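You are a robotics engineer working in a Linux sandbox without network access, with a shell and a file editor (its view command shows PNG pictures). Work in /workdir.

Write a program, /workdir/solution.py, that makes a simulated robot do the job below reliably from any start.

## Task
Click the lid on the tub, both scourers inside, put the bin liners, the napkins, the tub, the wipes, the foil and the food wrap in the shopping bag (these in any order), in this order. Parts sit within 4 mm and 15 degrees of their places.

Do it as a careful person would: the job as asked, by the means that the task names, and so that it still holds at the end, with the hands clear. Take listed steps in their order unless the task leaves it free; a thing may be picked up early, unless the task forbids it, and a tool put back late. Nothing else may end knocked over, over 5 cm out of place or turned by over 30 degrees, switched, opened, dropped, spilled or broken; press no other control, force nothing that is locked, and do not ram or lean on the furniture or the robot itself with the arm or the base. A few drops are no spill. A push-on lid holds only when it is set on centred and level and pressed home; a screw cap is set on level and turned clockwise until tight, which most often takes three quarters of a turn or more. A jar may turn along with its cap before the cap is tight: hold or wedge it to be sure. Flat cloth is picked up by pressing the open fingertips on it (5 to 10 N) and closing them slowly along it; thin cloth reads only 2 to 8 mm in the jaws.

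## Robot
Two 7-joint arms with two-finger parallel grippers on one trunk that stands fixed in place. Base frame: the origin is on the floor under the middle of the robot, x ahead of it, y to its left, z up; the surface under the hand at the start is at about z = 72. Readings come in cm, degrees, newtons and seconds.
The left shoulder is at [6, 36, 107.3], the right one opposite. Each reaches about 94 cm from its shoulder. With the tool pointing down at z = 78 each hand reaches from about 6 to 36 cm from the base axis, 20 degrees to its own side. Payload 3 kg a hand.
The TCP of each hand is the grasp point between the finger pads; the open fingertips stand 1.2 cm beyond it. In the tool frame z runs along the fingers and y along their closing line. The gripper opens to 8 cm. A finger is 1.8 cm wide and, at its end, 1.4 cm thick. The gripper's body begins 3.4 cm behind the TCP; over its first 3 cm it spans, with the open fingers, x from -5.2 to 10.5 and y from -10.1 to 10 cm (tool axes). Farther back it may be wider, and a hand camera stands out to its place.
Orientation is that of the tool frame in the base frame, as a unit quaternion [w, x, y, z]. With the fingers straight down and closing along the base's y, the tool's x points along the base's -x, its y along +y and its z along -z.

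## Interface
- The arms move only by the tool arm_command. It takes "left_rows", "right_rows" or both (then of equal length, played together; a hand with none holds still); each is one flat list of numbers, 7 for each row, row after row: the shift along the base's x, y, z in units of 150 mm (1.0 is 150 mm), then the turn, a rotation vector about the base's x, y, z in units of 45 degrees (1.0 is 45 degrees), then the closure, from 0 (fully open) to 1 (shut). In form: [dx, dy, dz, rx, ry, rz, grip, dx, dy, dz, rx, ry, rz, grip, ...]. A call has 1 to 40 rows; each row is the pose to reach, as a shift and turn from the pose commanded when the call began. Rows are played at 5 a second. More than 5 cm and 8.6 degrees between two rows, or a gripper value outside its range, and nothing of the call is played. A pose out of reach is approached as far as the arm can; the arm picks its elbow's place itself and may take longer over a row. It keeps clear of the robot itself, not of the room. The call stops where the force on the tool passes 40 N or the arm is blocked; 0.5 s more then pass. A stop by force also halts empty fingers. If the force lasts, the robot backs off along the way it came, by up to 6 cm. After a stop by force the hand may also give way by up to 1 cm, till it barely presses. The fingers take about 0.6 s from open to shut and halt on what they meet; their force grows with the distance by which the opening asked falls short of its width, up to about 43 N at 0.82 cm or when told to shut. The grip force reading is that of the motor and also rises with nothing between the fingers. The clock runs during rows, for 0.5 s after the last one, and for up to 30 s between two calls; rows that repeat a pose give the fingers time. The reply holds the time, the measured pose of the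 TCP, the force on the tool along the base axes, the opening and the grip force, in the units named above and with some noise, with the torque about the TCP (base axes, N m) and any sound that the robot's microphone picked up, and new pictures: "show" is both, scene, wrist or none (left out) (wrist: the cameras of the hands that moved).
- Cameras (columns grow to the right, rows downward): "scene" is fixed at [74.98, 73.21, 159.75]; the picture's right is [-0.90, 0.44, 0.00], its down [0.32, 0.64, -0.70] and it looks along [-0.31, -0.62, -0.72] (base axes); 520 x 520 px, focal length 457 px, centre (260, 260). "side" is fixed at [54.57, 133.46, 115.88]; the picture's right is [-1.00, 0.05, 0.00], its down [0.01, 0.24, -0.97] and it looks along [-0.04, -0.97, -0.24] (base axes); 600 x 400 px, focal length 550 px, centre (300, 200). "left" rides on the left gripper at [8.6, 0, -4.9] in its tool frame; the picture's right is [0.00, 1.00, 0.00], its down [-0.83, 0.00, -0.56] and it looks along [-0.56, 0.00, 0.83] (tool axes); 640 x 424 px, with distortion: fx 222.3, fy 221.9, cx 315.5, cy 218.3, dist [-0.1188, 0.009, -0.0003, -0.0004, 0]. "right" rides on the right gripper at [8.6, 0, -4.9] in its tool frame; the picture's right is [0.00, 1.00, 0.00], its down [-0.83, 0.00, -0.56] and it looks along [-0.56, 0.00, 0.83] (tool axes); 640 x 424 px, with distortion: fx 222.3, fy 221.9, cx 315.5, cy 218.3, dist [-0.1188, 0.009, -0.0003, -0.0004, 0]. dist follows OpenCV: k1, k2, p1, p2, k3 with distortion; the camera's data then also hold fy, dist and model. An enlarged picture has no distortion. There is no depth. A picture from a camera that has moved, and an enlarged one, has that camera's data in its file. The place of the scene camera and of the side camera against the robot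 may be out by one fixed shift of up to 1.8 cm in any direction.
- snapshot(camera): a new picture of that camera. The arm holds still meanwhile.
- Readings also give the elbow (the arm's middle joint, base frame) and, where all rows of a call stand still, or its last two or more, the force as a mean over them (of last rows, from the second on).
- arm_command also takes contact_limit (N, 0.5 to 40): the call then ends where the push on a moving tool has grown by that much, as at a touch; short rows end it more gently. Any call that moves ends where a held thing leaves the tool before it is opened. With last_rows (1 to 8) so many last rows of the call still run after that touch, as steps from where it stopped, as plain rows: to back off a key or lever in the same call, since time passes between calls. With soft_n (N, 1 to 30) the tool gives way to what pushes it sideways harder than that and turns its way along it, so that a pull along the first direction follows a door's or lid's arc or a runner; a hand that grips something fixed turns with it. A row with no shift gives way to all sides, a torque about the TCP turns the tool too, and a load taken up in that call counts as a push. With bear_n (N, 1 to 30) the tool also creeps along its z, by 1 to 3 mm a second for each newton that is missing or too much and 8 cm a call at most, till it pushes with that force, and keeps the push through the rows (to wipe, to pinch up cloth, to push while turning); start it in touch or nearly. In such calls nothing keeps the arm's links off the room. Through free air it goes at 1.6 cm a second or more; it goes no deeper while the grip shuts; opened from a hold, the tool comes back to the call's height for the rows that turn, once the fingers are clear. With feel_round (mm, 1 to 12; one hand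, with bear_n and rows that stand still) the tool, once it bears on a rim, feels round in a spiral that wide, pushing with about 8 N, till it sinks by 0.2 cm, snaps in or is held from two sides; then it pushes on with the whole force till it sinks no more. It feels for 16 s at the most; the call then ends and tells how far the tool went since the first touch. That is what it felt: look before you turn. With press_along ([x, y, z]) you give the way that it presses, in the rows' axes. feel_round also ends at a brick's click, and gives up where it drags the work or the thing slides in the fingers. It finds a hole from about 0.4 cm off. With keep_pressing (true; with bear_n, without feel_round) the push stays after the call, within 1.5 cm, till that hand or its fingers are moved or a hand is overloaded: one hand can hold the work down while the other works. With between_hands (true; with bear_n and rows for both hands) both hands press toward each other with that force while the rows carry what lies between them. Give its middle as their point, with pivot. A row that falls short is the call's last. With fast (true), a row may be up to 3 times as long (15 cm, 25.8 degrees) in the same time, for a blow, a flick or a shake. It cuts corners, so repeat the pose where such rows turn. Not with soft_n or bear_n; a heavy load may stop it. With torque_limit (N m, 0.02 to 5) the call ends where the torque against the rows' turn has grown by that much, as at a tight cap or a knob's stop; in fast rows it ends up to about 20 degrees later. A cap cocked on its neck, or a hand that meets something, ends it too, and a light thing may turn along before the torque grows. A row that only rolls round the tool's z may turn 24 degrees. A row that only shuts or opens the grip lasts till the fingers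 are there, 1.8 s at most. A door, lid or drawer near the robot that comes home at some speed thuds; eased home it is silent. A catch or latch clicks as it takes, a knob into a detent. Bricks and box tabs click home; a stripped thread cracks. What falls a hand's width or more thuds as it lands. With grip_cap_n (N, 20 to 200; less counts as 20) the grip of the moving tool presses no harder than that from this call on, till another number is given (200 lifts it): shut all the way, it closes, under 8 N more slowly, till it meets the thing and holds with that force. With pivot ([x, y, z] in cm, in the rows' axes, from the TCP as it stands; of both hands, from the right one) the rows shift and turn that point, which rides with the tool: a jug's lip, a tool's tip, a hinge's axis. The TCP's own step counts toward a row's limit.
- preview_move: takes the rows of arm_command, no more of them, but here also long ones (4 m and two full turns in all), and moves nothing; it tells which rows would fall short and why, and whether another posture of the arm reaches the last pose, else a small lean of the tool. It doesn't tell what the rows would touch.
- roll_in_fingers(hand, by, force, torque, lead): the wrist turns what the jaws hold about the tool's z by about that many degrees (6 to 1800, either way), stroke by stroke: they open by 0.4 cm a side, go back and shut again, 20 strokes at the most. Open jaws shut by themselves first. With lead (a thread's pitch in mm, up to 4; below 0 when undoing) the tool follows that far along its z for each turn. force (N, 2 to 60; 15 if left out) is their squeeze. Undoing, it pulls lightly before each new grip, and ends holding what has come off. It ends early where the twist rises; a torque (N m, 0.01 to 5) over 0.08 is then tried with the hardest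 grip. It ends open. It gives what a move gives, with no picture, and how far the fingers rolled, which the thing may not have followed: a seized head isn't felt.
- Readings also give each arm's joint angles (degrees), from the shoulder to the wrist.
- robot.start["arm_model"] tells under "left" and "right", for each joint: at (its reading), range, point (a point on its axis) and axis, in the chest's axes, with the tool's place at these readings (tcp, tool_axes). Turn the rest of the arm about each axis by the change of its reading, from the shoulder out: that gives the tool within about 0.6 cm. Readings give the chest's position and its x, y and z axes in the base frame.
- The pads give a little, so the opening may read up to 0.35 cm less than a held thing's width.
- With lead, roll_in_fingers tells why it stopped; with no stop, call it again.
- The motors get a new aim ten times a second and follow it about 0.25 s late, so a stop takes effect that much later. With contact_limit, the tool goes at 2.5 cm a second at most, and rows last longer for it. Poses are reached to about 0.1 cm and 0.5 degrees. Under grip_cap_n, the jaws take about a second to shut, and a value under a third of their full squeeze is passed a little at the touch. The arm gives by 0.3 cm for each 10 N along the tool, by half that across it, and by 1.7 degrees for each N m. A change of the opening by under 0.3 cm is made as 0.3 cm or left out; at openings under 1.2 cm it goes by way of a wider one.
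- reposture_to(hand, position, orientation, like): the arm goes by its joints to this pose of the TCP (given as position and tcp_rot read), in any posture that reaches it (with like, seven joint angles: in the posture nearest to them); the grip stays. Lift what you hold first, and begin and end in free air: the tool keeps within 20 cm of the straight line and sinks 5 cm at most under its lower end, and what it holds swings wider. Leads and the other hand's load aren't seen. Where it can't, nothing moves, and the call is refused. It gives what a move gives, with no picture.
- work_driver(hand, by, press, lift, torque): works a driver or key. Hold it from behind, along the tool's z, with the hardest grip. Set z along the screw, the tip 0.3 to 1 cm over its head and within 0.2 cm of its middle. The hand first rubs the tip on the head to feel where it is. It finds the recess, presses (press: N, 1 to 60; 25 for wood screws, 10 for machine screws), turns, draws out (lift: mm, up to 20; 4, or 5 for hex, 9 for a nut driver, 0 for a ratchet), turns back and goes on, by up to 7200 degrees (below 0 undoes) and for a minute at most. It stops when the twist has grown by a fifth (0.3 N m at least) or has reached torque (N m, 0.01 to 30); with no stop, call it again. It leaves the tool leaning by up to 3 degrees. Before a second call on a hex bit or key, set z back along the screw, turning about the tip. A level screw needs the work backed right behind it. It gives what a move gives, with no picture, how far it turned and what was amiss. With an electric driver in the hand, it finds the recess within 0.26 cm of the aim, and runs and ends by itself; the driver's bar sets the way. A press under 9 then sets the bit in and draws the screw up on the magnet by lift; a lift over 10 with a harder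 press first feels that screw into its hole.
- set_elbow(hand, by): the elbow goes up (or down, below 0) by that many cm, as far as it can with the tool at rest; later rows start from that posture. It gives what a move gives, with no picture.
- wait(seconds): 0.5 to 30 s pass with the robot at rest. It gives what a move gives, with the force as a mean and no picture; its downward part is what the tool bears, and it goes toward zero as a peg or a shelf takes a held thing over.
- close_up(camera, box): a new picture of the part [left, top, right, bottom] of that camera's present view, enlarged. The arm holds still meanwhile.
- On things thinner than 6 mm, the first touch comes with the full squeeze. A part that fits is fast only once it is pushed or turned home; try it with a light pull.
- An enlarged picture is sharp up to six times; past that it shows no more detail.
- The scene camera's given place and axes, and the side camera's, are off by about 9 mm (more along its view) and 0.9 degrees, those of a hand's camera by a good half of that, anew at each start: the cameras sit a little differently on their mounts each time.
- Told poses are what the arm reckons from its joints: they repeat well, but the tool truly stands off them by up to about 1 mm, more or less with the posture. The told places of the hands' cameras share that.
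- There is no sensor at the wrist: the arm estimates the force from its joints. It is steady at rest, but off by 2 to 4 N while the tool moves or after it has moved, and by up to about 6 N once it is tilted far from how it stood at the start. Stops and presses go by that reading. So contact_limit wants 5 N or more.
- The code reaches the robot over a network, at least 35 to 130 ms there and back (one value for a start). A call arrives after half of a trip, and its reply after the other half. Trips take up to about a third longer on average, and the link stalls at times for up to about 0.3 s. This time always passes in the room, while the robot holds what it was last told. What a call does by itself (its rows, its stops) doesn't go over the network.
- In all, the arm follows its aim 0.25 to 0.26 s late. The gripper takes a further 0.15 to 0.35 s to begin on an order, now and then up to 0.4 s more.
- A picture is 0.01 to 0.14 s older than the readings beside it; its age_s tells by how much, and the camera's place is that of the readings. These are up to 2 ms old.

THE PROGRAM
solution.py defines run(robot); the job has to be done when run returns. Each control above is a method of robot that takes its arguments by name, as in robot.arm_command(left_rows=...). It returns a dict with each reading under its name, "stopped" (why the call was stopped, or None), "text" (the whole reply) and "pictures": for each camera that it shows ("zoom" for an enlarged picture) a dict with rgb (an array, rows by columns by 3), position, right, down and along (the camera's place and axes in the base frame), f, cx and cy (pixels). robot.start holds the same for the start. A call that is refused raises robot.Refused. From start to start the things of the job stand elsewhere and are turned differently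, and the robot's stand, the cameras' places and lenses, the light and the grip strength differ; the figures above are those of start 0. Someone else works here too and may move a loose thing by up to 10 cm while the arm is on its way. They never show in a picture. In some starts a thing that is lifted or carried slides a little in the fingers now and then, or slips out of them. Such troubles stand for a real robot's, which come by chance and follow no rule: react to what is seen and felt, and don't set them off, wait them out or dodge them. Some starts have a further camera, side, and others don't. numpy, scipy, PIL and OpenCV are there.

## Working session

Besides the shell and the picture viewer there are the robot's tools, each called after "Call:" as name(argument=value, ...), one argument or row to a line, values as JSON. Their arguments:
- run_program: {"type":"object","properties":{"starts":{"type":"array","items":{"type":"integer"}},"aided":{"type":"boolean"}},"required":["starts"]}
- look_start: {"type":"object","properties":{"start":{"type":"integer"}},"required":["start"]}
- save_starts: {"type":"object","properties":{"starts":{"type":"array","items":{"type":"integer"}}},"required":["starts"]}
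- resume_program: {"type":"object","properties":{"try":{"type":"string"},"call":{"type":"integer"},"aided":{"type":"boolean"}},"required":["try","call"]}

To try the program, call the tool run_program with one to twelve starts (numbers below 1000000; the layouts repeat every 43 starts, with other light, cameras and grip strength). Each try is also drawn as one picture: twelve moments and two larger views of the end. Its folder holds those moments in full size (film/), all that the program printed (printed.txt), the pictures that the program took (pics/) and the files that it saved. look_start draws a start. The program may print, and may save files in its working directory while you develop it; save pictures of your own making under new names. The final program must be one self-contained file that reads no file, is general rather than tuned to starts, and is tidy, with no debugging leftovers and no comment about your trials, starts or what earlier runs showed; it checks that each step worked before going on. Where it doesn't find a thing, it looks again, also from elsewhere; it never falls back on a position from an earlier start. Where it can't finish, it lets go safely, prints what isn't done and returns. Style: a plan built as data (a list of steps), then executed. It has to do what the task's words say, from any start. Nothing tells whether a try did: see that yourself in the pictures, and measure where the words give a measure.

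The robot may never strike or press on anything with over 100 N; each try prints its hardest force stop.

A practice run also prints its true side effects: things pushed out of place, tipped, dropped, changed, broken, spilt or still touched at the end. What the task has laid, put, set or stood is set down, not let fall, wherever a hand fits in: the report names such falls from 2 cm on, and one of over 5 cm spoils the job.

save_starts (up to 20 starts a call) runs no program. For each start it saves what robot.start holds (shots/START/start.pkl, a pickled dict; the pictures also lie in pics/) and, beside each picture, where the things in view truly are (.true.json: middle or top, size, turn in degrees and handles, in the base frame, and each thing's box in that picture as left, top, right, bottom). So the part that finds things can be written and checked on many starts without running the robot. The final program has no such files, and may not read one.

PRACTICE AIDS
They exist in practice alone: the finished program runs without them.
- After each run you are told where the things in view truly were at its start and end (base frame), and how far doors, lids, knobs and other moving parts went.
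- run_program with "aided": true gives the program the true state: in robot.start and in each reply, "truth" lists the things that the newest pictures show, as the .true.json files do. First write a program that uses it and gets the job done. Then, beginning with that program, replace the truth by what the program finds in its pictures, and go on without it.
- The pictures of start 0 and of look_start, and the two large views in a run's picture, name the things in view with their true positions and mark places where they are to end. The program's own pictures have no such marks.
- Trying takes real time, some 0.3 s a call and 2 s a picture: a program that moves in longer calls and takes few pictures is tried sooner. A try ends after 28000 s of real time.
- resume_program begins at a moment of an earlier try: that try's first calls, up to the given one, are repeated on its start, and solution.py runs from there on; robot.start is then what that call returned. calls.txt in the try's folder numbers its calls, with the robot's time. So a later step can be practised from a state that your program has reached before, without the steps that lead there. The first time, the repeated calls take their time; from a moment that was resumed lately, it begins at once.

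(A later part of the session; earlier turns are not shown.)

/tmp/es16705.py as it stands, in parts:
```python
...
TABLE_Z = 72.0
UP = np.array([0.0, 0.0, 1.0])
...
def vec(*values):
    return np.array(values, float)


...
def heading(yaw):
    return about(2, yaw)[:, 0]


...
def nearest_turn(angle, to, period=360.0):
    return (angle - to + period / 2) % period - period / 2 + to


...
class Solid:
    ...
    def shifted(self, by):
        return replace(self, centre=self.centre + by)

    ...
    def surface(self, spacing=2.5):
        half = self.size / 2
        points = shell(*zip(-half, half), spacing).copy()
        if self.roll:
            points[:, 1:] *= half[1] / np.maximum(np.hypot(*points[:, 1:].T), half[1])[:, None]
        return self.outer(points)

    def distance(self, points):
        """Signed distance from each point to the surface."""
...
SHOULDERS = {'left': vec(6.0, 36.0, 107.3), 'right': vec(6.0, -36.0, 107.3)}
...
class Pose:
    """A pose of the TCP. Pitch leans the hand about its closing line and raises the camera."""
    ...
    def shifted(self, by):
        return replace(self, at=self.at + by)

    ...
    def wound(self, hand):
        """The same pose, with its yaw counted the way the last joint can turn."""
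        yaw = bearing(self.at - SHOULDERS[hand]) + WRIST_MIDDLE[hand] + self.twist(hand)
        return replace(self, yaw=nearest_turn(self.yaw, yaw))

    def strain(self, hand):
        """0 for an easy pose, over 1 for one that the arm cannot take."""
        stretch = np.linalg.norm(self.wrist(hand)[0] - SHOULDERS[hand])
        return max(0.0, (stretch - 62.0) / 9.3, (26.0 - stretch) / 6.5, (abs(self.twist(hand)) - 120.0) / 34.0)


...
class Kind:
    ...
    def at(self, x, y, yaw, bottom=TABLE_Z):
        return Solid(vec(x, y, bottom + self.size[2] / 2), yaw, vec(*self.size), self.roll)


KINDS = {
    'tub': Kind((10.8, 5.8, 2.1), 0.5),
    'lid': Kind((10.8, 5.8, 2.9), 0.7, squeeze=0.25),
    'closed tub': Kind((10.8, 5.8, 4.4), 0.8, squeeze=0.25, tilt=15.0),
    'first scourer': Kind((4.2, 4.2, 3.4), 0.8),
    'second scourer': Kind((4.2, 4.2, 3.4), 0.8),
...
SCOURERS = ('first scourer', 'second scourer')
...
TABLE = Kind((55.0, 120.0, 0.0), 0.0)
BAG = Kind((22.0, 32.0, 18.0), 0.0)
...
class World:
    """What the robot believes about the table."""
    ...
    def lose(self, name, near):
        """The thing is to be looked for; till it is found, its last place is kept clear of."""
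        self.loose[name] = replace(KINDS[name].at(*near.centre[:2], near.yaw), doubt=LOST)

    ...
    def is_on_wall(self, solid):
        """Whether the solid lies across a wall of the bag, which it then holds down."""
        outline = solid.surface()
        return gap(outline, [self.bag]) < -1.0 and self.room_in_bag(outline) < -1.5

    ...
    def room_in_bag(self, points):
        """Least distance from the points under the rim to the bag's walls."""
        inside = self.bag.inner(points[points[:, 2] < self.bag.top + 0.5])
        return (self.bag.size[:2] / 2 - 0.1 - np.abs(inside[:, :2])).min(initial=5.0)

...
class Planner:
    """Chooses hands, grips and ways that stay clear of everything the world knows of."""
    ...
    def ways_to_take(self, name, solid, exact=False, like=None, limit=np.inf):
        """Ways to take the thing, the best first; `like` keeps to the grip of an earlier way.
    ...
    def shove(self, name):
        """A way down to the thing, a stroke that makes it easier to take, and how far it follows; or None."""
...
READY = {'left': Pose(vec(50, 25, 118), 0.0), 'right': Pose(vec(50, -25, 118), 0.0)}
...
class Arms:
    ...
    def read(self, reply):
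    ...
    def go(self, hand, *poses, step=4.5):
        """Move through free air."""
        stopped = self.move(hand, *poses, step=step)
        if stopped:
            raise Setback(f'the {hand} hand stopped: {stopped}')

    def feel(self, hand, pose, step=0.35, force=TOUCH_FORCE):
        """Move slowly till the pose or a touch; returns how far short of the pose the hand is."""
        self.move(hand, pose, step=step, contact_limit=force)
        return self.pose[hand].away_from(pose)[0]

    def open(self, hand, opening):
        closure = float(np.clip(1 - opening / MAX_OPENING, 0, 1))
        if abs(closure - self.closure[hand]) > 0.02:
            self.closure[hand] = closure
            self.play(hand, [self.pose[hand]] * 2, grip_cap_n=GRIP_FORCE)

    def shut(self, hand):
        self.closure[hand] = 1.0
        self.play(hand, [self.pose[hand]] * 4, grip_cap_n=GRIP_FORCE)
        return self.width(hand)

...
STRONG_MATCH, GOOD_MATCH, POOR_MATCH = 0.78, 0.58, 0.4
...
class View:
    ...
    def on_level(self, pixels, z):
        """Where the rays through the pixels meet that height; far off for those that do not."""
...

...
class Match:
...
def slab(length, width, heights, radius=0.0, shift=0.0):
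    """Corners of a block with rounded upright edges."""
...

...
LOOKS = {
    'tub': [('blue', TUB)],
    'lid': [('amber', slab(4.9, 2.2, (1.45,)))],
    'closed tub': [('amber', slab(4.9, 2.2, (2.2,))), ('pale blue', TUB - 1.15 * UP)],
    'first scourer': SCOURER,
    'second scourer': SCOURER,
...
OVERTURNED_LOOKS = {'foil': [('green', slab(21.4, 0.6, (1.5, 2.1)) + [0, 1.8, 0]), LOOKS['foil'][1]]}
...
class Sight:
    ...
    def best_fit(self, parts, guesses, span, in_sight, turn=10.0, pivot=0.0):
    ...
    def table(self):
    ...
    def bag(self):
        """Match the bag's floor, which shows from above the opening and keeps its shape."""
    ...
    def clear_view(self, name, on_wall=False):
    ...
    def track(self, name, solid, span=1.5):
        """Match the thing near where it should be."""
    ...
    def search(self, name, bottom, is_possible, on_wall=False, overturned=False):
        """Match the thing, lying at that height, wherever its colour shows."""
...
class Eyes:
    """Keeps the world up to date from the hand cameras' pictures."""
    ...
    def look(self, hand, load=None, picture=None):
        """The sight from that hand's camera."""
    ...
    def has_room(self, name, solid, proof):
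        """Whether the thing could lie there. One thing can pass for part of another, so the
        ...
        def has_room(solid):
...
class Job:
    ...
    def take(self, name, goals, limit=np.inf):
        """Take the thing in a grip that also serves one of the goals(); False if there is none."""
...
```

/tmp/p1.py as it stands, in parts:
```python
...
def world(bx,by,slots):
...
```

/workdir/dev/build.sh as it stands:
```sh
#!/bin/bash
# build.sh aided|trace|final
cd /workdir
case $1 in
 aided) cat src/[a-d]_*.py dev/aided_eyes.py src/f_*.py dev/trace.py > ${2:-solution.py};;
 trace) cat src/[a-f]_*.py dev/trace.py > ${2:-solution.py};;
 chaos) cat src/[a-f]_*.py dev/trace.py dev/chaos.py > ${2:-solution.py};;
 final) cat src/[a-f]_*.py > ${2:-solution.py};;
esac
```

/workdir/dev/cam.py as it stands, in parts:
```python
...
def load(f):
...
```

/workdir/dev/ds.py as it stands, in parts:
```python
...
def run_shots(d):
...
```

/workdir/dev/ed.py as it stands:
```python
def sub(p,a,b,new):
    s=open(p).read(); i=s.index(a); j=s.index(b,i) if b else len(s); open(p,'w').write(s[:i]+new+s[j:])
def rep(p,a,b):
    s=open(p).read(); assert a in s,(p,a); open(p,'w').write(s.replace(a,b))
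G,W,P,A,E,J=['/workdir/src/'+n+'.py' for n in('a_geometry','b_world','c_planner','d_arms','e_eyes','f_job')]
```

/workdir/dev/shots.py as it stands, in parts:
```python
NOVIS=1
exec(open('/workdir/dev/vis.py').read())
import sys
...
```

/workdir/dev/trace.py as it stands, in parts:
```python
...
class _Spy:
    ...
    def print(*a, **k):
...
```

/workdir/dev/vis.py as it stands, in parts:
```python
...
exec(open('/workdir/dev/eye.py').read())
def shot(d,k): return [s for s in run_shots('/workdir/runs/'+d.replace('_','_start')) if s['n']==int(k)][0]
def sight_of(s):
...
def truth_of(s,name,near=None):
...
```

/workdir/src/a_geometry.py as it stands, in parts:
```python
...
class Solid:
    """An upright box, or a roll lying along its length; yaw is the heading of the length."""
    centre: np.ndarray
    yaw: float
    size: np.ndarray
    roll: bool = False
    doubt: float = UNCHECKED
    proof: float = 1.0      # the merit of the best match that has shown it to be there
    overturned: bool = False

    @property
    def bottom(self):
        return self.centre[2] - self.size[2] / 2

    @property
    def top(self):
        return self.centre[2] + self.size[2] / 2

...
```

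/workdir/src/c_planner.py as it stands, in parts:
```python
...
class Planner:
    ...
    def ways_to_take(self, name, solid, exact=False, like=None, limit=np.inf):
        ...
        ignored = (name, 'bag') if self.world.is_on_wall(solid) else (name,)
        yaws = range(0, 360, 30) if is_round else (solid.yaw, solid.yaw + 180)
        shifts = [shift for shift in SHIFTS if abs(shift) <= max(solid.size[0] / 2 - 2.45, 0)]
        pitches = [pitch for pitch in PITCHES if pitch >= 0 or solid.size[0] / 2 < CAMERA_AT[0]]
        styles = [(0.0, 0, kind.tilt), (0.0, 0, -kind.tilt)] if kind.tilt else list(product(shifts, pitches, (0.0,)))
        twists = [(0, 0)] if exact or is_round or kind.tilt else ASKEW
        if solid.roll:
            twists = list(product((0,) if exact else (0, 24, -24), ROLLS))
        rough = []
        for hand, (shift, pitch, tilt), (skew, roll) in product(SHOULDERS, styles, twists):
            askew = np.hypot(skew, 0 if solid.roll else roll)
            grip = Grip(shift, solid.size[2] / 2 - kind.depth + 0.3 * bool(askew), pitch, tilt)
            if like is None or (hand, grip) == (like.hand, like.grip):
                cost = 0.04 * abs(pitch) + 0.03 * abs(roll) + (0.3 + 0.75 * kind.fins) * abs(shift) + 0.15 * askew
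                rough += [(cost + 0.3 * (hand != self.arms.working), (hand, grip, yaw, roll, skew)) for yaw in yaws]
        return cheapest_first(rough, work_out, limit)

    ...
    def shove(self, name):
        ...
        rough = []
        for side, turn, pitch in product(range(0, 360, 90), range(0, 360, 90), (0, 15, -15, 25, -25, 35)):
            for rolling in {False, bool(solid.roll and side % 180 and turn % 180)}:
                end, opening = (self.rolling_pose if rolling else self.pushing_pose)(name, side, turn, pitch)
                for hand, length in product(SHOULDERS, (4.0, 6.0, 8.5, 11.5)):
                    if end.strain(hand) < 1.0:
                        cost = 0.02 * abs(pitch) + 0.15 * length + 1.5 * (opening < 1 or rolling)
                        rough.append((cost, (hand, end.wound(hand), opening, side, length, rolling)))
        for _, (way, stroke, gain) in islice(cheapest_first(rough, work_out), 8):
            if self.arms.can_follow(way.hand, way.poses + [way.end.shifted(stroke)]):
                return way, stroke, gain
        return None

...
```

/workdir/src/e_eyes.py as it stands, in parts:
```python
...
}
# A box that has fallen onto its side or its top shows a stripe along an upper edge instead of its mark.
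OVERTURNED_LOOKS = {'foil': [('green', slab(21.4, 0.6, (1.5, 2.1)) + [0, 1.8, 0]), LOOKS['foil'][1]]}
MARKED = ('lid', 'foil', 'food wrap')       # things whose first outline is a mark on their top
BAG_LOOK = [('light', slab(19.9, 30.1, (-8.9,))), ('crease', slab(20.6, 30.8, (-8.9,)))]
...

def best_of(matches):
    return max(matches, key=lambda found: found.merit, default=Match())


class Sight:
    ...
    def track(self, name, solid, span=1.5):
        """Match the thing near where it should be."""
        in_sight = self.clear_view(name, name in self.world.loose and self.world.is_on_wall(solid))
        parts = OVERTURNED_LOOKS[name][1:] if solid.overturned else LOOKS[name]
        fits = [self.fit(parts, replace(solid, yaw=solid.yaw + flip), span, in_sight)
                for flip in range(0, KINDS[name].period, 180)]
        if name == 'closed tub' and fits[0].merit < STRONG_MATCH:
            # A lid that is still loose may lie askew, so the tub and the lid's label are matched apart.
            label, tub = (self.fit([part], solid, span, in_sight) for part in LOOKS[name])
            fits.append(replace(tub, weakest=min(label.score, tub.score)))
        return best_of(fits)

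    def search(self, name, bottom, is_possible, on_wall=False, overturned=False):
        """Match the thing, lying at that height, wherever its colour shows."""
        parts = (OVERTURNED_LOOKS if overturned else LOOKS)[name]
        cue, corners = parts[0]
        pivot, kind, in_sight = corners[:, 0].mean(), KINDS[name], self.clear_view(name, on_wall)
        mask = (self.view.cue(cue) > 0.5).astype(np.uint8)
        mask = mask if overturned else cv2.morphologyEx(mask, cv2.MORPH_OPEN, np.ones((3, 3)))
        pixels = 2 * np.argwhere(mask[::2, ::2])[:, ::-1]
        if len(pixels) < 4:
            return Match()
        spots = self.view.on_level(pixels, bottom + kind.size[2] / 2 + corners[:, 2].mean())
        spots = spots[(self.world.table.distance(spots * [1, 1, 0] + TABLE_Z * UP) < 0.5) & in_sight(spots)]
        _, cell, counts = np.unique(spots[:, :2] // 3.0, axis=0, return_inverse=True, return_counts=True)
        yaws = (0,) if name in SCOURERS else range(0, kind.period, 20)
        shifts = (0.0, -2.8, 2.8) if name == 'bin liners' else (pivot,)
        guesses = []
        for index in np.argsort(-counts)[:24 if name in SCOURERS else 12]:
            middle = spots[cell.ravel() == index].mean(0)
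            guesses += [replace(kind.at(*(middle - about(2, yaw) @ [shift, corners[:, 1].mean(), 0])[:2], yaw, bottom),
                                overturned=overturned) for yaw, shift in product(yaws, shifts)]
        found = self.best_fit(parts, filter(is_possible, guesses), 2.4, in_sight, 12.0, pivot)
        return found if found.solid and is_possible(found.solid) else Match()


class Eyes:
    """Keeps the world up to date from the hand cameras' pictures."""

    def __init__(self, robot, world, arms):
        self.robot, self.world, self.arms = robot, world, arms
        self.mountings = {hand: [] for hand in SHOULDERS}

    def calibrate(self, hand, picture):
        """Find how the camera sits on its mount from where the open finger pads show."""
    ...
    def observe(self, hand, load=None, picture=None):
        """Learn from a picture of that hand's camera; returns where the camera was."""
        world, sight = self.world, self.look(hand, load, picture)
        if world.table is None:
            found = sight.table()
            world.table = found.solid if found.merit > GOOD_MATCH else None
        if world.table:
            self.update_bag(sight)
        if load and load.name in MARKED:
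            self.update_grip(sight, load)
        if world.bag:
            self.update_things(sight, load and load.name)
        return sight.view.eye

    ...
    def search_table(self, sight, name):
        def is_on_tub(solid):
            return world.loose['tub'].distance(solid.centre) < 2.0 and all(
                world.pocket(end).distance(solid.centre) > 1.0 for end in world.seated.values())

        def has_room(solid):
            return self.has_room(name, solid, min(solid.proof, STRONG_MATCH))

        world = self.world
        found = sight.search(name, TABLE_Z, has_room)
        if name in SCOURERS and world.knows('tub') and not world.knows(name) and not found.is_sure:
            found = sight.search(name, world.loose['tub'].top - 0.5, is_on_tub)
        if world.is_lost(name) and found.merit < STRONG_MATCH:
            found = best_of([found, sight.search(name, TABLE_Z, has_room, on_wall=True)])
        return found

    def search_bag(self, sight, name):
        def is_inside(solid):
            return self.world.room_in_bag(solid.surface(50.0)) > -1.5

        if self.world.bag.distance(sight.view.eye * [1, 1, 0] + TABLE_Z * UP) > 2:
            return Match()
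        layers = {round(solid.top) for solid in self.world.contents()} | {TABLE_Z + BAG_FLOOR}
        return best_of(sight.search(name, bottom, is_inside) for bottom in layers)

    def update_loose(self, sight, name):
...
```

View /tmp/a.png

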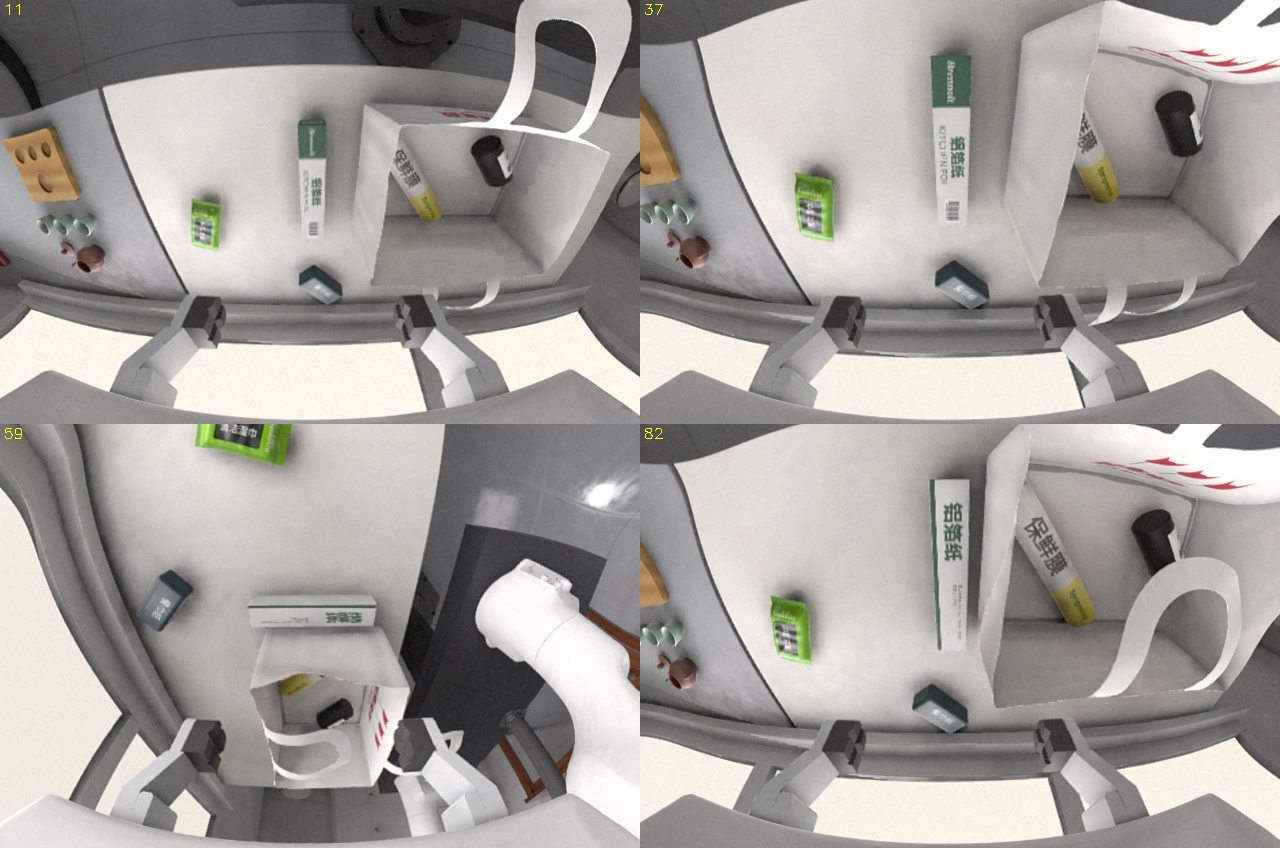

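```bash
cd /workdir; export OMP_NUM_THREADS=1; cat > /tmp/ov.py <<'E'
NOVIS=1
exec(open('/workdir/dev/vis.py').read())
for s in run_shots('/workdir/runs/'+sys.argv[1]):
    if 'mount' not in s: continue
    s['load']=None; s['loose'].pop('foil',None); S=sight_of(s); w=S.world; so=truth_of(s,'foil'); 
    if so is None: continue
    E=Eyes(None,w,None); ok=lambda so: E.has_room('foil',so,min(so.proof,STRONG_MATCH)); out=[]
    for ov in (False,True):
        t=time.time(); m=S.search('foil',TABLE_Z,ok,overturned=ov); out.append(f"{'OV' if ov else 'up'} {m.merit:.2f} "+(f"e{np.linalg.norm(m.solid.centre-so.centre):.2f} d{m.solid.doubt:.2f}" if m.solid else '')+f' {time.time()-t:.1f}s')
    m=S.track('foil',replace(so.shifted(vec(.6,.5,0)),overturned=True)); out.append(f"track {m.merit:.2f} e{np.linalg.norm(m.solid.centre-so.centre):.2f}")
    print(s['n'],[q['tilt'] for q in s['truth'] if q['name']=='foil'],' | '.join(out))
E
python3 /tmp/ov.py 078_start81
```

```text
8 [0] up 0.84 e0.21 d0.26 0.3s | OV 0.35 e0.74 d0.26 0.4s | track 0.82 e0.28
11 [0] up 0.83 e0.27 d0.31 0.2s | OV 0.30 e1.02 d0.31 0.3s | track 0.82 e0.44
14 [0] up 0.85 e0.50 d0.31 0.2s | OV 0.39 e1.14 d0.31 0.3s | track 0.83 e0.51
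17 [0] up 0.94 e0.45 d0.31 0.3s | OV 0.34 e0.35 d0.31 0.4s | track 1.03 e0.42
20 [0] up 0.95 e0.35 d0.22 0.3s | OV 0.34 e0.29 d0.22 0.4s | track 1.00 e0.29
23 [0] up 0.81 e0.30 d0.26 0.3s | OV 0.33 e0.81 d0.25 0.4s | track 0.77 e0.30
26 [0] up 0.92 e0.16 d0.23 0.3s | OV 0.28 e5.43 d0.24 0.4s | track 0.92 e0.17
29 [0] up 0.80 e0.56 d0.41 0.2s | OV 0.33 e2.44 d0.59 0.3s | track 0.81 e1.46
32 [0] up 0.80 e0.59 d0.41 0.2s | OV 0.36 e1.20 d0.41 0.3s | track 0.79 e1.23
35 [0] up 0.85 e0.64 d0.41 0.2s | OV 0.36 e6.63 d0.43 0.2s | track 0.84 e0.60
37 [0] up 0.87 e0.14 d0.24 0.3s | OV 0.32 e0.25 d0.24 0.4s | track 0.87 e0.24
39 [0] up 0.83 e0.06 d0.16 0.5s | OV 0.00  0.7s | track 0.82 e0.02
41 [0] up 0.78 e0.09 d0.16 0.5s | OV 0.32 e8.77 d0.38 0.5s | track 0.73 e0.05
53 [90] up 0.51 e2.57 d0.29 0.3s | OV 0.78 e0.09 d0.28 0.6s | track 1.04 e0.17
56 [90] up 0.49 e0.74 d0.31 0.2s | OV 0.73 e0.37 d0.31 0.3s | track 1.02 e0.23
59 [90] up 0.45 e3.17 d0.32 0.1s | OV 0.51 e5.99 d0.32 0.3s | track 1.02 e0.47
62 [90] up 0.51 e3.23 d0.30 0.4s | OV 0.88 e0.50 d0.31 0.5s | track 1.07 e0.41
65 [90] up 0.55 e2.83 d0.33 0.8s | OV 0.93 e0.30 d0.22 0.8s | track 1.06 e0.32
68 [90] up 0.51 e2.63 d0.27 0.3s | OV 0.81 e0.15 d0.26 0.5s | track 1.03 e0.18
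71 [90] up 0.47 e3.40 d0.28 0.1s | OV 0.72 e0.43 d0.29 0.7s | track 1.03 e0.36
74 [90] up 0.42 e3.32 d0.40 0.1s | OV 0.35 e5.70 d0.41 0.1s | track 0.96 e0.53
77 [90] up 0.37 e2.92 d0.42 0.1s | OV 0.42 e2.87 d0.40 0.1s | track 0.96 e0.59
80 [90] up 0.00  0.0s | OV 0.45 e4.94 d0.38 0.2s | track 0.99 e0.45
82 [90] up 0.50 e2.46 d0.25 0.5s | OV 0.85 e0.15 d0.24 0.6s | track 1.04 e0.09
84 [90] up 0.53 e2.58 d0.19 0.9s | OV 0.71 e0.02 d0.16 1.1s | track 0.96 e0.11
86 [90] up 0.52 e0.73 d0.30 0.7s | OV 0.55 e9.05 d0.35 0.8s | track 0.85 e0.10
```

```bash
cd /workdir; export OMP_NUM_THREADS=1; python3 - <<'E'
exec(open('dev/ed.py').read())
sub(E,'# A box that has fallen onto','''MARKED = ('lid',''','')
rep(E,"        parts = OVERTURNED_LOOKS[name][1:] if solid.overturned else LOOKS[name]\n","        parts = LOOKS[name][solid.unmarked:]\n")
rep(G,"    overturned: bool = False\n","    unmarked: bool = False  # whether it has fallen over, so that only its outline shows\n")
sub(E,'''    def search(self, name, bottom''','''class Eyes:''','''    def search(self, name, bottom, is_possible, on_wall=False, unmarked=False):
        """Match the thing, lying at that height, wherever its colour shows."""
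        cue, corners = LOOKS[name][0]
        pivot, kind, in_sight = corners[:, 0].mean(), KINDS[name], self.clear_view(name, on_wall)
        mask = (self.view.cue(cue) > 0.5).astype(np.uint8)
        if unmarked:
            pivot, shifts = 0.0, (0.0, -5.5, 5.5)
        else:
            mask = cv2.morphologyEx(mask, cv2.MORPH_OPEN, np.ones((3, 3)))
            shifts = (0.0, -2.8, 2.8) if name == 'bin liners' else (pivot,)
        pixels = 2 * np.argwhere(mask[::2, ::2])[:, ::-1]
        if len(pixels) < 4:
            return Match()
        spots = self.view.on_level(pixels, bottom + kind.size[2] / 2 + corners[:, 2].mean())
        spots = spots[(self.world.table.distance(spots * [1, 1, 0] + TABLE_Z * UP) < 0.5) & in_sight(spots)]
        _, cell, counts = np.unique(spots[:, :2] // 3.0, axis=0, return_inverse=True, return_counts=True)
        yaws = (0,) if name in SCOURERS else range(0, 180 if unmarked else kind.period, 20)
        guesses = []
        for index in np.argsort(-counts)[:24 if name in SCOURERS else 12]:
            middle = spots[cell.ravel() == index].mean(0)
            guesses += [replace(kind.at(*(middle - shift * heading(yaw))[:2], yaw, bottom), unmarked=unmarked)
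                        for yaw, shift in product(yaws, shifts)]
        found = self.best_fit(LOOKS[name][unmarked:], filter(is_possible, guesses), 2.4, in_sight, 12.0, pivot)
        return found if found.solid and is_possible(found.solid) else Match()


''')
E
sed -i 's/overturned=/unmarked=/g' /tmp/ov.py; python3 /tmp/ov.py 078_start81 | tail -13
cat > /tmp/ov2.py <<'E'
NOVIS=1
exec(open('/workdir/dev/vis.py').read())
R=[]
for d in sys.argv[1:]:
  for s in run_shots('/workdir/runs/'+d)[::2]:
    if 'mount' not in s or not s.get('table') or not s['bag'] or s['load'] or not s['truth']: continue
    f=s['loose'].pop('foil',None); inbag=s['packed'].pop('foil',None); S=sight_of(s); w=S.world
    E=Eyes(None,w,None); ok=lambda so: E.has_room('foil',so,min(so.proof,STRONG_MATCH))
    m=S.search('foil',TABLE_Z,ok,unmarked=True)
    if m.solid:
        e=np.linalg.norm(m.solid.centre-f['centre']) if f else 99
        R.append((m.merit,e,m.solid.doubt))
        if m.merit>.58 and e>1.5 and m.solid.doubt<1: print(d,s['n'],f'{m.merit:.2f} e{e:.1f} d{m.solid.doubt:.2f} seen {m.seen:.2f}',m.solid.centre,m.solid.yaw)
R=np.array(R); print(len(R),'good merits',np.percentile(R[R[:,1]<1.5,0],[5,25,50,75]),'bad',np.percentile(R[R[:,1]>1.5,0],[50,90,99]))
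E
ls -d runs/070*; (python3 /tmp/ov2.py $(ls runs | grep ^070 | head -3) &  python3 /tmp/ov2.py $(ls runs | grep ^069 | head -3); wait)
```

```text
runs/070_start132
runs/070_start141
runs/070_start142
runs/070_start143
runs/070_start144
runs/070_start147
069_start114 214 0.77 e4.8 d0.22 seen 0.82 [ 32.28 -29.33  74.1 ] 91.20482476103777
069_start115 211 0.70 e63.0 d0.58 seen 0.67 [35.8  40.97 74.1 ] 90.63131543013199
069_start115 362 0.62 e99.0 d0.95 seen 0.55 [86.68 30.43 74.1 ] 87.01684114701865
069_start129 238 1.04 e99.0 d0.40 seen 0.88 [47.59 -7.11 74.1 ] 41.231679563040515
069_start129 274 0.92 e99.0 d0.58 seen 0.73 [47.47 -6.87 74.1 ] 40.9654073736914
19 good merits [0.77 0.81 0.88 0.98] bad [0.8  0.98 1.04]
070_start132 11 0.81 e8.7 d0.80 seen 1.00 [ 31.68 -33.41  74.1 ] 90.06099226217569
070_start132 52 0.90 e81.0 d0.30 seen 0.87 [83.4  26.58 74.1 ] 91.0
070_start132 173 0.68 e56.5 d0.82 seen 0.87 [31.88 15.98 74.1 ] 87.85571233500227
070_start132 210 0.81 e6.0 d0.29 seen 0.87 [ 33.26 -35.8   74.1 ] 89.81247155211653
070_start132 220 0.62 e2.1 d0.18 seen 1.00 [ 37.46 -42.33  74.1 ] 98.59763313609469
070_start141 296 0.97 e99.0 d0.38 seen 0.90 [58.01 -6.44 74.1 ] 42.289940828402365
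070_start142 261 0.98 e99.0 d0.39 seen 0.90 [48.01 -6.78 74.1 ] 42.726900318616295
21 good merits [0.78 0.84 0.93 0.96] bad [0.81 0.97 0.98]Traceback (most recent call last):
  File "/tmp/ov.py", line 5, in <module>
    s['load']=None; s['loose'].pop('foil',None); S=sight_of(s); w=S.world; so=truth_of(s,'foil');
                                                   ~~~~~~~~^^^
  File "<string>", line 5, in sight_of
  File "<string>", line 36, in world_of
TypeError: Solid.__init__() got an unexpected keyword argument 'overturned'
```

```bash
cd /workdir; export OMP_NUM_THREADS=1; cat > /tmp/t.py <<'E'
NOVIS=1
exec(open('/workdir/dev/vis.py').read())
s=shot('069_129',238); print(s['bag'],s['packed'].keys(),s['step'],[ (q['name'],q['centre']) for q in s['truth']]); s['packed'].pop('foil',None); S=sight_of(s); w=S.world
so=KINDS['foil'].at(47.59,-7.11,41.2); print(w.is_on_wall(so), w.room_in_bag(so.surface()), w.bag.distance(so.centre))
E
python3 /tmp/t.py
```

```text
{'centre': array([51.55, -4.26, 81.  ]), 'yaw': np.float64(-0.2793405746898092), 'size': array([22., 32., 18.]), 'roll': False, 'doubt': 0.3, 'proof': np.float32(0.90919167)} dict_keys(['food wrap', 'bin liners', 'foil']) put_in_bag ['foil'] [('tub', [80.0, 26.0, 73.0]), ('steel scourer', [82.3, 25.4, 74.1]), ('steel scourer', [77.6, 26.4, 74.1]), ('tub lid', [80.0, 26.0, 74.9]), ('bin liners', [48.6, 3.9, 74.6]), ('shopping bag', [51.7, -4.0, 79.3]), ('napkins', [78.6, -22.7, 74.1]), ('wipes', [70.1, -43.5, 73.6]), ('foil', [51.5, -3.4, 74.1]), ('food wrap', [52.2, -11.0, 74.1])]
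True -2.4893792443707365 -2.0999999999999943
```

```bash
cd /workdir; export OMP_NUM_THREADS=1; python3 - <<'E'
exec(open('dev/ed.py').read())
rep(G,"    unmarked: bool = False  # whether it has fallen over, so that only its outline shows\n","    overturned: bool = False\n")
rep(E,'''MARKED = ('lid',''','''# A box that has fallen onto its side or its top shows a stripe along an upper edge instead of its mark.
OVERTURNED_LOOKS = {'foil': [('green', slab(21.4, 0.6, (1.5, 2.1)) + [0, 1.8, 0]), LOOKS['foil'][1]]}
MARKED = ('lid',''')
rep(E,"        parts = LOOKS[name][solid.unmarked:]\n","        parts = OVERTURNED_LOOKS[name][1:] if solid.overturned else LOOKS[name]\n")
sub(E,'''    def search(self, name, bottom''','''class Eyes:''','''    def search(self, name, bottom, is_possible, on_wall=False, overturned=False):
        """Match the thing, lying at that height, wherever its colour shows."""
        parts = (OVERTURNED_LOOKS if overturned else LOOKS)[name]
        cue, corners = parts[0]
        pivot, kind, in_sight = corners[:, 0].mean(), KINDS[name], self.clear_view(name, on_wall)
        mask = (self.view.cue(cue) > 0.5).astype(np.uint8)
        mask = mask if overturned else cv2.morphologyEx(mask, cv2.MORPH_OPEN, np.ones((3, 3)))
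        pixels = 2 * np.argwhere(mask[::2, ::2])[:, ::-1]
        if len(pixels) < 4:
            return Match()
        spots = self.view.on_level(pixels, bottom + kind.size[2] / 2 + corners[:, 2].mean())
        spots = spots[(self.world.table.distance(spots * [1, 1, 0] + TABLE_Z * UP) < 0.5) & in_sight(spots)]
        _, cell, counts = np.unique(spots[:, :2] // 3.0, axis=0, return_inverse=True, return_counts=True)
        yaws = (0,) if name in SCOURERS else range(0, kind.period, 20)
        shifts = (0.0, -5.5, 5.5) if overturned else (0.0, -2.8, 2.8) if name == 'bin liners' else (pivot,)
        guesses = []
        for index in np.argsort(-counts)[:24 if name in SCOURERS else 12]:
            middle = spots[cell.ravel() == index].mean(0)
            guesses += [replace(kind.at(*(middle - shift * heading(yaw))[:2], yaw, bottom), overturned=overturned)
                        for yaw, shift in product(yaws, shifts)]
        found = self.best_fit(parts, filter(is_possible, guesses), 2.4, in_sight, 12.0, pivot)
        return found if found.solid and is_possible(found.solid) else Match()


''')
E
sed -i 's/unmarked=/overturned=/g' /tmp/ov.py /tmp/ov2.py; python3 /tmp/ov.py 078_start81 | tail -13;  (python3 /tmp/ov2.py $(ls runs | grep ^070 ) &  python3 /tmp/ov2.py $(ls runs | grep ^069 | head -6); wait) 2>&1 | grep -v "^ \|Trace\|Index"
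```

```text
53 [90] up 0.51 e2.57 d0.29 0.3s | OV 0.78 e0.10 d0.28 1.6s | track 1.04 e0.17
56 [90] up 0.49 e0.74 d0.31 0.2s | OV 0.73 e0.26 d0.31 0.9s | track 1.02 e0.23
59 [90] up 0.45 e3.17 d0.32 0.1s | OV 0.68 e0.34 d0.31 0.8s | track 1.02 e0.47
62 [90] up 0.51 e3.23 d0.30 0.4s | OV 0.88 e0.50 d0.31 1.5s | track 1.07 e0.41
65 [90] up 0.55 e2.83 d0.33 0.8s | OV 0.93 e0.30 d0.22 2.1s | track 1.06 e0.32
68 [90] up 0.51 e2.63 d0.27 0.3s | OV 0.81 e0.15 d0.26 1.4s | track 1.03 e0.18
71 [90] up 0.47 e3.40 d0.28 0.1s | OV 0.72 e0.43 d0.29 1.9s | track 1.03 e0.36
74 [90] up 0.42 e3.32 d0.40 0.1s | OV 0.48 e0.69 d0.41 0.3s | track 0.96 e0.53
77 [90] up 0.37 e2.92 d0.42 0.1s | OV 0.45 e0.50 d0.41 0.3s | track 0.96 e0.59
80 [90] up 0.00  0.0s | OV 0.49 e0.53 d0.41 0.4s | track 0.99 e0.45
82 [90] up 0.50 e2.46 d0.25 0.5s | OV 0.85 e0.16 d0.24 1.6s | track 1.04 e0.09
84 [90] up 0.53 e2.58 d0.19 0.9s | OV 0.71 e4.39 d0.22 3.1s | track 0.96 e0.11
86 [90] up 0.52 e0.73 d0.30 0.7s | OV 0.48 e0.12 d0.17 2.1s | track 0.85 e0.10
33 good merits [0.32 0.33 0.34 0.44] bad [0.36 0.52 0.6 ]
30 good merits [0.32 0.33 0.35 0.4 ] bad [0.31 0.47 0.5 ]
```

```bash
cd /workdir; export OMP_NUM_THREADS=1; python3 - <<'E'
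exec(open('dev/ed.py').read())
rep(E,'''            found = best_of([found, sight.search(name, TABLE_Z, has_room, on_wall=True)])
''','''            found = best_of([found] + [sight.search(name, TABLE_Z, has_room, on_wall=True, overturned=overturned)
                                       for overturned in ways_up(name)])
''')
rep(E,'''        return best_of(sight.search(name, bottom, is_inside) for bottom in layers)
''','''        return best_of(sight.search(name, bottom, is_inside, overturned=overturned)
                       for bottom, overturned in product(layers, ways_up(name)))
''')
rep(E,'''def best_of(matches):''','''def ways_up(name):
    """Whether the thing is looked for upright only, or also overturned."""
    return (False, True) if name in OVERTURNED_LOOKS else (False,)


def best_of(matches):''')
rep(E,"        if load and load.name in MARKED:\n","        if load and load.name in MARKED and not load.solid.overturned:\n")
sub(P,'''        rough = []
        for side, turn, pitch in product(range(0, 360, 90), range(0, 360, 90)''','''        for _, (way, stroke, gain)''','''        rough, quarters = [], range(0, 360, 90)
        for side, turn, pitch, rolling in product(quarters, quarters, (0, 15, -15, 25, -25, 35), (False, True)):
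            if rolling and not (solid.roll and side % 180 and turn % 180):
                continue
            end, opening = (self.rolling_pose if rolling else self.pushing_pose)(name, side, turn, pitch)
            for hand, length in product(SHOULDERS, (4.0, 6.0, 8.5, 11.5)):
                if end.strain(hand) < 1.0:
                    cost = 0.02 * abs(pitch) + 0.15 * length + 1.5 * (opening < 1 or rolling)
                    rough.append((cost, (hand, end.wound(hand), opening, side, length, rolling)))
''')
E
cat > /tmp/sh.py <<'E'
NOVIS=1
exec(open('/workdir/dev/vis.py').read())
class FA:
    working='right'; pose=dict(READY)
    def can_follow(s,h,p): return True
for edge in (78.8,79.4,80,80.6):
  for x,y,yaw in ((77,5.5,98),(78.4,5.3,94),(77.1,-5.1,107),(74.3,5.1,99)):
    w=World(); w.bag=BAG.at(41.7,-14,0); w.table=TABLE.at(edge-27.5,-14,0)
    w.loose={'bin liners':KINDS['bin liners'].at(x,y,yaw),'closed tub':KINDS['closed tub'].at(49.5,11.6,60),'napkins':KINDS['napkins'].at(71,-36,43)}
    P=Planner(w,FA()); t=time.time(); take=next(P.ways_to_take('bin liners',w.loose['bin liners']),None); r=P.shove('bin liners')
    print(edge,x,y,'take',take and round(take[0],1),'shove',r and (r[0].hand,r[0].end.at,round(r[0].end.yaw),r[0].end.pitch,r[1],r[2]),f'{time.time()-t:.1f}s')
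E
python3 /tmp/sh.py
```

```text
78.8 77 5.5 take None shove ('left', array([79.88,  5.9 , 78.42]), 8, -25, array([-7.92, -1.11,  0.  ]), array([-2.67, -0.38,  0.  ])) 3.6s
78.8 78.4 5.3 take None shove ('left', array([81.3 ,  5.5 , 78.42]), 4, -25, array([-7.98, -0.56,  0.  ]), array([-2.69, -0.19,  0.  ])) 4.5s
78.8 77.1 -5.1 take None shove ('left', array([79.88, -4.25, 78.42]), 17, -25, array([-7.65, -2.34,  0.  ]), array([-2.58, -0.79,  0.  ])) 28.8s
78.8 74.3 5.1 take 2.5 shove ('left', array([75.98,  5.37, 78.15]), 9, 0, array([-7.9 , -1.25,  0.  ]), array([-2.67, -0.42,  0.  ])) 9.0s
79.4 77 5.5 take None shove ('left', array([79.88,  5.9 , 78.42]), 8, -25, array([-7.92, -1.11,  0.  ]), array([-2.67, -0.38,  0.  ])) 4.4s
79.4 78.4 5.3 take None shove ('left', array([81.3 ,  5.5 , 78.42]), 4, -25, array([-7.98, -0.56,  0.  ]), array([-2.69, -0.19,  0.  ])) 3.1s
79.4 77.1 -5.1 take None shove ('right', array([78.73, -4.6 , 78.15]), 17, 0, array([-7.65, -2.34,  0.  ]), array([-2.58, -0.79,  0.  ])) 28.9s
79.4 74.3 5.1 take 1.4 shove None 9.6s
80 77 5.5 take None shove ('left', array([80.13,  5.94, 78.34]), 8, -15, array([-7.92, -1.11,  0.  ]), array([-2.67, -0.38,  0.  ])) 6.5s
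80 78.4 5.3 take None shove ('left', array([81.3 ,  5.5 , 78.42]), 4, -25, array([-7.98, -0.56,  0.  ]), array([-2.69, -0.19,  0.  ])) 2.9s
80 77.1 -5.1 take None shove ('right', array([ 78.91, -11.03,  76.42]), 17, 0, array([-2.49,  8.13,  0.  ]), array([-2.49,  8.13,  0.  ])) 35.6s
80 74.3 5.1 take 1.0 shove None 12.3s
80.6 77 5.5 take None shove ('left', array([79.88,  5.9 , 78.42]), 8, -25, array([-7.92, -1.11,  0.  ]), array([-2.67, -0.38,  0.  ])) 6.7s
80.6 78.4 5.3 take None shove ('left', array([81.3 ,  5.5 , 78.42]), 4, -25, array([-7.98, -0.56,  0.  ]), array([-2.69, -0.19,  0.  ])) 2.8s
80.6 77.1 -5.1 take 13.2 shove ('right', array([ 78.91, -11.03,  76.42]), 17, 0, array([-1.75,  5.74,  0.  ]), array([-1.75,  5.74,  0.  ])) 40.1s
80.6 74.3 5.1 take 0.8 shove None 13.4s
```

```bash
cd /workdir; dev/build.sh trace
```

```text
(no output)
```

Call:
run_program(
  starts=[34567,90123,124],
  aided=true,
)

```text
start 34567: the program ran to its end; ended at 607 s after 450 calls; force stops 0; side effects: none; picture: runs/079_start34567/film.png
truly, at the start (base frame, cm): tub middle [43.1, 12.1, 73.0], turned 23.0 degrees; steel scourer middle [57.8, 3.0, 73.7], turned 45.0 degrees; steel scourer middle [30.3, 13.7, 73.7], turned -59.0 degrees; tub lid middle [56.5, 27.0, 73.4], turned 38.0 degrees; bin liners middle [77.0, 5.7, 74.6], turned -172.0 degrees; shopping bag middle [42.4, -14.0, 79.2]; napkins middle [71.2, -36.4, 74.1], turned 43.0 degrees; wipes middle [53.4, -60.5, 73.6], turned 73.0 degrees; foil middle [29.8, -49.8, 74.1], turned -93.0 degrees; food wrap middle [43.1, -44.5, 74.1], turned -146.0 degrees
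truly, at the end (base frame, cm): tub middle [43.5, -14.8, 81.0], turned -139.0 degrees; steel scourer middle [45.4, -13.5, 82.2], turned -127.0 degrees; steel scourer middle [41.7, -16.7, 81.9], turned 98.0 degrees; tub lid middle [43.6, -15.0, 82.8], turned 41.0 degrees; bin liners middle [38.7, -5.9, 74.6], turned 134.0 degrees; shopping bag middle [41.7, -13.9, 79.3]; napkins middle [45.3, -10.4, 78.3]; wipes middle [42.3, -18.7, 77.8]; foil middle [41.4, -12.7, 74.1], turned 41.0 degrees; food wrap middle [42.4, -21.1, 74.2], turned -51.0 degrees
Setback: the lid slipped out
Setback: the wipes slipped out
Done.
end 607.1

start 90123: the program ran to its end; ended at 527 s after 401 calls; force stops 0; side effects: none; picture: runs/079_start90123/film.png
truly, at the start (base frame, cm): tub middle [43.1, 12.1, 73.0], turned 23.0 degrees; steel scourer middle [57.8, 2.9, 73.7], turned 45.0 degrees; steel scourer middle [30.3, 13.7, 73.7], turned -59.0 degrees; tub lid middle [56.5, 27.0, 73.4], turned 38.0 degrees; bin liners middle [77.0, 5.7, 74.6], turned -172.0 degrees; shopping bag middle [42.4, -14.0, 79.2]; napkins middle [71.2, -36.4, 74.1], turned 43.0 degrees; wipes middle [53.4, -60.5, 73.6], turned 73.0 degrees; foil middle [29.8, -49.8, 74.1], turned -93.0 degrees; food wrap middle [43.0, -44.5, 74.1], turned -146.0 degrees
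truly, at the end (base frame, cm): tub middle [43.6, -14.9, 81.0], turned -137.0 degrees; steel scourer middle [45.5, -13.5, 82.2], turned -149.0 degrees; steel scourer middle [41.8, -16.8, 81.9], turned 99.0 degrees; tub lid middle [43.7, -15.1, 82.8], turned -137.0 degrees; bin liners middle [38.8, -6.1, 74.6], turned 134.0 degrees; shopping bag middle [41.7, -13.9, 79.3]; napkins middle [45.7, -10.6, 78.3]; wipes middle [42.6, -18.8, 77.8]; foil middle [40.8, -12.9, 74.1], turned 42.0 degrees; food wrap middle [42.8, -19.8, 74.2], turned -51.0 degrees
Done.
end 526.9

start 124: the program ran to its end; ended at 543 s after 398 calls; force stops 0; side effects: none; picture: runs/079_start124/film.png
truly, at the start (base frame, cm): tub middle [43.1, 12.1, 73.0], turned 23.0 degrees; steel scourer middle [57.8, 2.9, 73.7], turned 45.0 degrees; steel scourer middle [30.3, 13.7, 73.7], turned -59.0 degrees; tub lid middle [56.5, 27.0, 73.4], turned 38.0 degrees; bin liners middle [77.0, 5.7, 74.6], turned -172.0 degrees; shopping bag middle [42.4, -14.0, 79.2]; napkins middle [71.2, -36.4, 74.1], turned 43.0 degrees; wipes middle [53.4, -60.5, 73.6], turned 73.0 degrees; foil middle [29.8, -49.8, 74.1], turned -93.0 degrees; food wrap middle [43.0, -44.5, 74.1], turned -146.0 degrees
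truly, at the end (base frame, cm): tub middle [44.3, -14.9, 81.0], turned -143.0 degrees; steel scourer middle [46.3, -13.6, 82.1], turned -155.0 degrees; steel scourer middle [42.4, -16.6, 81.9], turned 94.0 degrees; tub lid middle [44.4, -15.1, 82.8], turned -143.0 degrees; bin liners middle [38.4, -5.5, 74.6], turned 135.0 degrees; shopping bag middle [41.8, -14.0, 79.3]; napkins middle [45.2, -10.8, 78.3]; wipes middle [42.6, -18.6, 77.8]; foil middle [41.6, -12.7, 74.1], turned 42.0 degrees; food wrap middle [42.7, -21.0, 74.2], turned -50.0 degrees
Done.
end 542.6
```

```bash
cd /workdir; for s in 34567 90123 124; do echo == $s; awk '/put_in_bag \[.bin liners/{p=1} /put_in_bag \[.foil/{p=0} p' runs/079_start$s/log.txt | grep -v " seen \| [lr] [0-9]* \[.*\] $" | cut -c1-200 | grep -v "preview\|placement\|viewpoint"| head -24; done
```

```text
== 34567
#232 t=316.9 ===== put_in_bag ['bin liners']
#232 t=316.9 transfer 0.2s bin liners None
#235 t=320.9 free_spots 4.6s bin liners ['left', 'right'] 80
#235 t=320.9 transfer 0.6s bin liners None
#238 t=334.6 shove 3.2s bin liners left c0.0 [79.8  6.  78.4] y8 p-25 r0 o3.0 None step[0. 0.] [-7.9 -1.1  0. ]
#242 t=348.5 l 12 [79.84, 6.06, 78.4] F [-0.8, -0.3, 1.7] w 3.16 ff 0.1 q [11, 62, 16, 73, -50, 32, 64] {'contact_limit': 8}
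#243 t=352.7 l 18 [71.98, 4.87, 78.41] F [-1.2, 0.2, 0.9] w 3.16 ff 0.1 q [15, 50, 12, 93, -56, 25, 78] {'contact_limit': 15}
#248 t=355.9 transfer 4.8s bin liners left c3.6 [73.9  5.3 75.2] y-82 p0 r20 o6.3 0.0 step[-1.2 -0.2]
#253 t=366.4 transfer 0.2s bin liners left c3.3 [73.9  5.3 75.2] y-81 p0 r20 o6.3 0.0 step[-1.2 -0.2]
#257 t=369.9 transfer 0.2s bin liners left c3.2 [73.9  5.3 75.2] y-81 p0 r20 o6.3 0.0 step[-1.2 -0.2]
#262 t=377.7 l 12 [73.92, 5.36, 75.13] F [-1.3, -0.6, 1.0] w 6.29 ff 0.1 q [4, 60, 26, 83, -61, 34, -18] {'contact_limit': 8}
#273 t=394.1 l 10 [39.07, -6.14, 75.21] F [0.6, -0.3, 7.0] w 5.1 ff 20.5 q [6, 54, 47, 109, -43, 60, -58] {'contact_limit': 8}
== 90123
#204 t=271.0 ===== put_in_bag ['bin liners']
#204 t=271.0 transfer 0.2s bin liners None
#207 t=275.0 free_spots 3.8s bin liners ['left', 'right'] 80
#207 t=275.0 transfer 0.6s bin liners None
#210 t=286.7 shove 2.2s bin liners left c0.0 [80.2  5.6 78.4] y2 p-25 r0 o3.0 None step[0. 0.] [-8.  -0.3  0. ]
#214 t=299.0 l 12 [80.23, 5.67, 78.49] F [0.2, -0.3, 0.2] w 3.0 ff 0.1 q [50, 68, -36, 74, 38, 27, 11] {'contact_limit': 8}
#215 t=303.0 l 17 [72.22, 5.25, 78.35] F [0.3, 0.0, 0.9] w 3.0 ff 0.1 q [58, 58, -34, 95, 40, 17, 9] {'contact_limit': 15}
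#220 t=306.2 transfer 5.7s bin liners left c2.4 [73.3  5.6 75.2] y-86 p0 r10 o7.1 0.0 step[-0.6 -0. ]
#225 t=317.8 transfer 0.2s bin liners left c2.1 [73.3  5.7 75.2] y-86 p0 r10 o7.0 0.0 step[-0.6 -0. ]
#229 t=320.9 transfer 0.2s bin liners left c2.0 [73.4  5.7 75.2] y-86 p0 r10 o7.0 0.0 step[-0.6 -0. ]
#234 t=329.3 l 12 [73.33, 5.72, 75.23] F [-1.2, 0.8, -0.1] w 6.96 ff 0.1 q [43, 59, -22, 83, 23, 34, -71] {'contact_limit': 8}
#245 t=345.6 l 9 [38.96, -6.14, 75.24] F [-1.3, 1.3, 1.1] w 5.14 ff 17.7 q [64, 39, -13, 112, 13, 51, -94] {'contact_limit': 8} stopped in row 9 (left hand): the force on the tool changed by as much a
== 124
#204 t=284.1 ===== put_in_bag ['bin liners']
#204 t=284.1 transfer 0.2s bin liners None
#208 t=292.7 free_spots 3.6s bin liners ['left', 'right'] 80
#208 t=292.7 transfer 0.6s bin liners None
#209 t=292.7 shove 1.1s bin liners left c0.0 [81.8  6.1 78.4] y4 p-25 r0 o3.0 None step[0. 0.] [-8.  -0.6  0. ]
#213 t=309.1 l 12 [81.82, 6.06, 78.45] F [1.2, -1.4, 1.5] w 3.0 ff 0.0 q [58, 84, -60, 65, 68, 41, 5] {'contact_limit': 8}
#214 t=313.3 l 18 [73.8, 5.53, 78.4] F [0.1, -0.8, -1.6] w 3.0 ff 0.0 q [73, 76, -58, 88, 73, 35, -2] {'contact_limit': 15}
#219 t=316.6 transfer 4.9s bin liners left c2.6 [75.   5.8 75.2] y-82 p0 r10 o6.8 0.0 step[-0.6 -0.1]
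#224 t=327.6 transfer 0.2s bin liners left c2.3 [75.   5.9 75.2] y-82 p0 r10 o6.8 0.0 step[-0.6 -0.1]
#228 t=331.7 transfer 0.2s bin liners left c2.1 [74.9  5.9 75.2] y-82 p0 r10 o6.9 0.0 step[-0.6 -0.1]
#233 t=339.6 l 12 [74.83, 5.87, 75.15] F [-2.1, -0.6, -1.0] w 6.9 ff 0.0 q [58, 74, -49, 75, 56, 48, -81] {'contact_limit': 8}
#244 t=356.7 l 10 [39.1, -6.05, 75.24] F [-0.1, 0.2, -0.1] w 5.12 ff 17.9 q [93, 51, -44, 109, 43, 61, -112] {'contact_limit': 8} stopped in row 10 (left hand): the force on the tool changed by as muc
```

```bash
cd /workdir; cat > /tmp/tum.txt <<'E'
def truth():
    job.eyes.look(hand); t=[q for q in robot.shots[-1]['truth'] if q['name']=='foil']
    return t and t[0]
arms.closure[hand]=1.0; w.loose.pop('foil'); arms.open(hand,0.0) if 0 else None
def drop_rolled(x=37,y=-51):
    arms.go(hand, Pose(vec(x,y+6,102),0,0,0)); arms.go(hand, Pose(vec(x+4,y+4,102),0,0,97)); arms.go(hand, Pose(vec(x+4,y+4,85.5),0,0,97)); arms.open(hand,8.0); arms.go(hand, Pose(vec(x+4,y-1,85.5),0,0,97)); arms.go(hand, Pose(vec(x+4,y-1,100),0,0,97)); arms.go(hand, Pose(vec(x+4,y+4,100),0,0,0))
for i in range(5):
    drop_rolled(); t=truth(); print(t); c=vec(*t['centre']); yaw=nearest_turn(t['yaw'],0,180)
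    if t['tilt']>=WANT: break
    arms.go(hand,Pose(c+24*UP,yaw)); arms.go(hand,Pose(c+5*UP,yaw)); arms.open(hand,7.0); arms.feel(hand,Pose(c+1.2*UP,yaw)); arms.shut(hand); arms.go(hand,Pose(c+26*UP,yaw),step=2.5)
w.lose('foil',KINDS['foil'].at(38,-47,0)); w.drooping=None
E
python3 dev/resume.py 075_81 288 "WANT=80
$(cat /tmp/tum.txt)"
```

```text
resume at 288 put_in_bag ['foil'] load None
```

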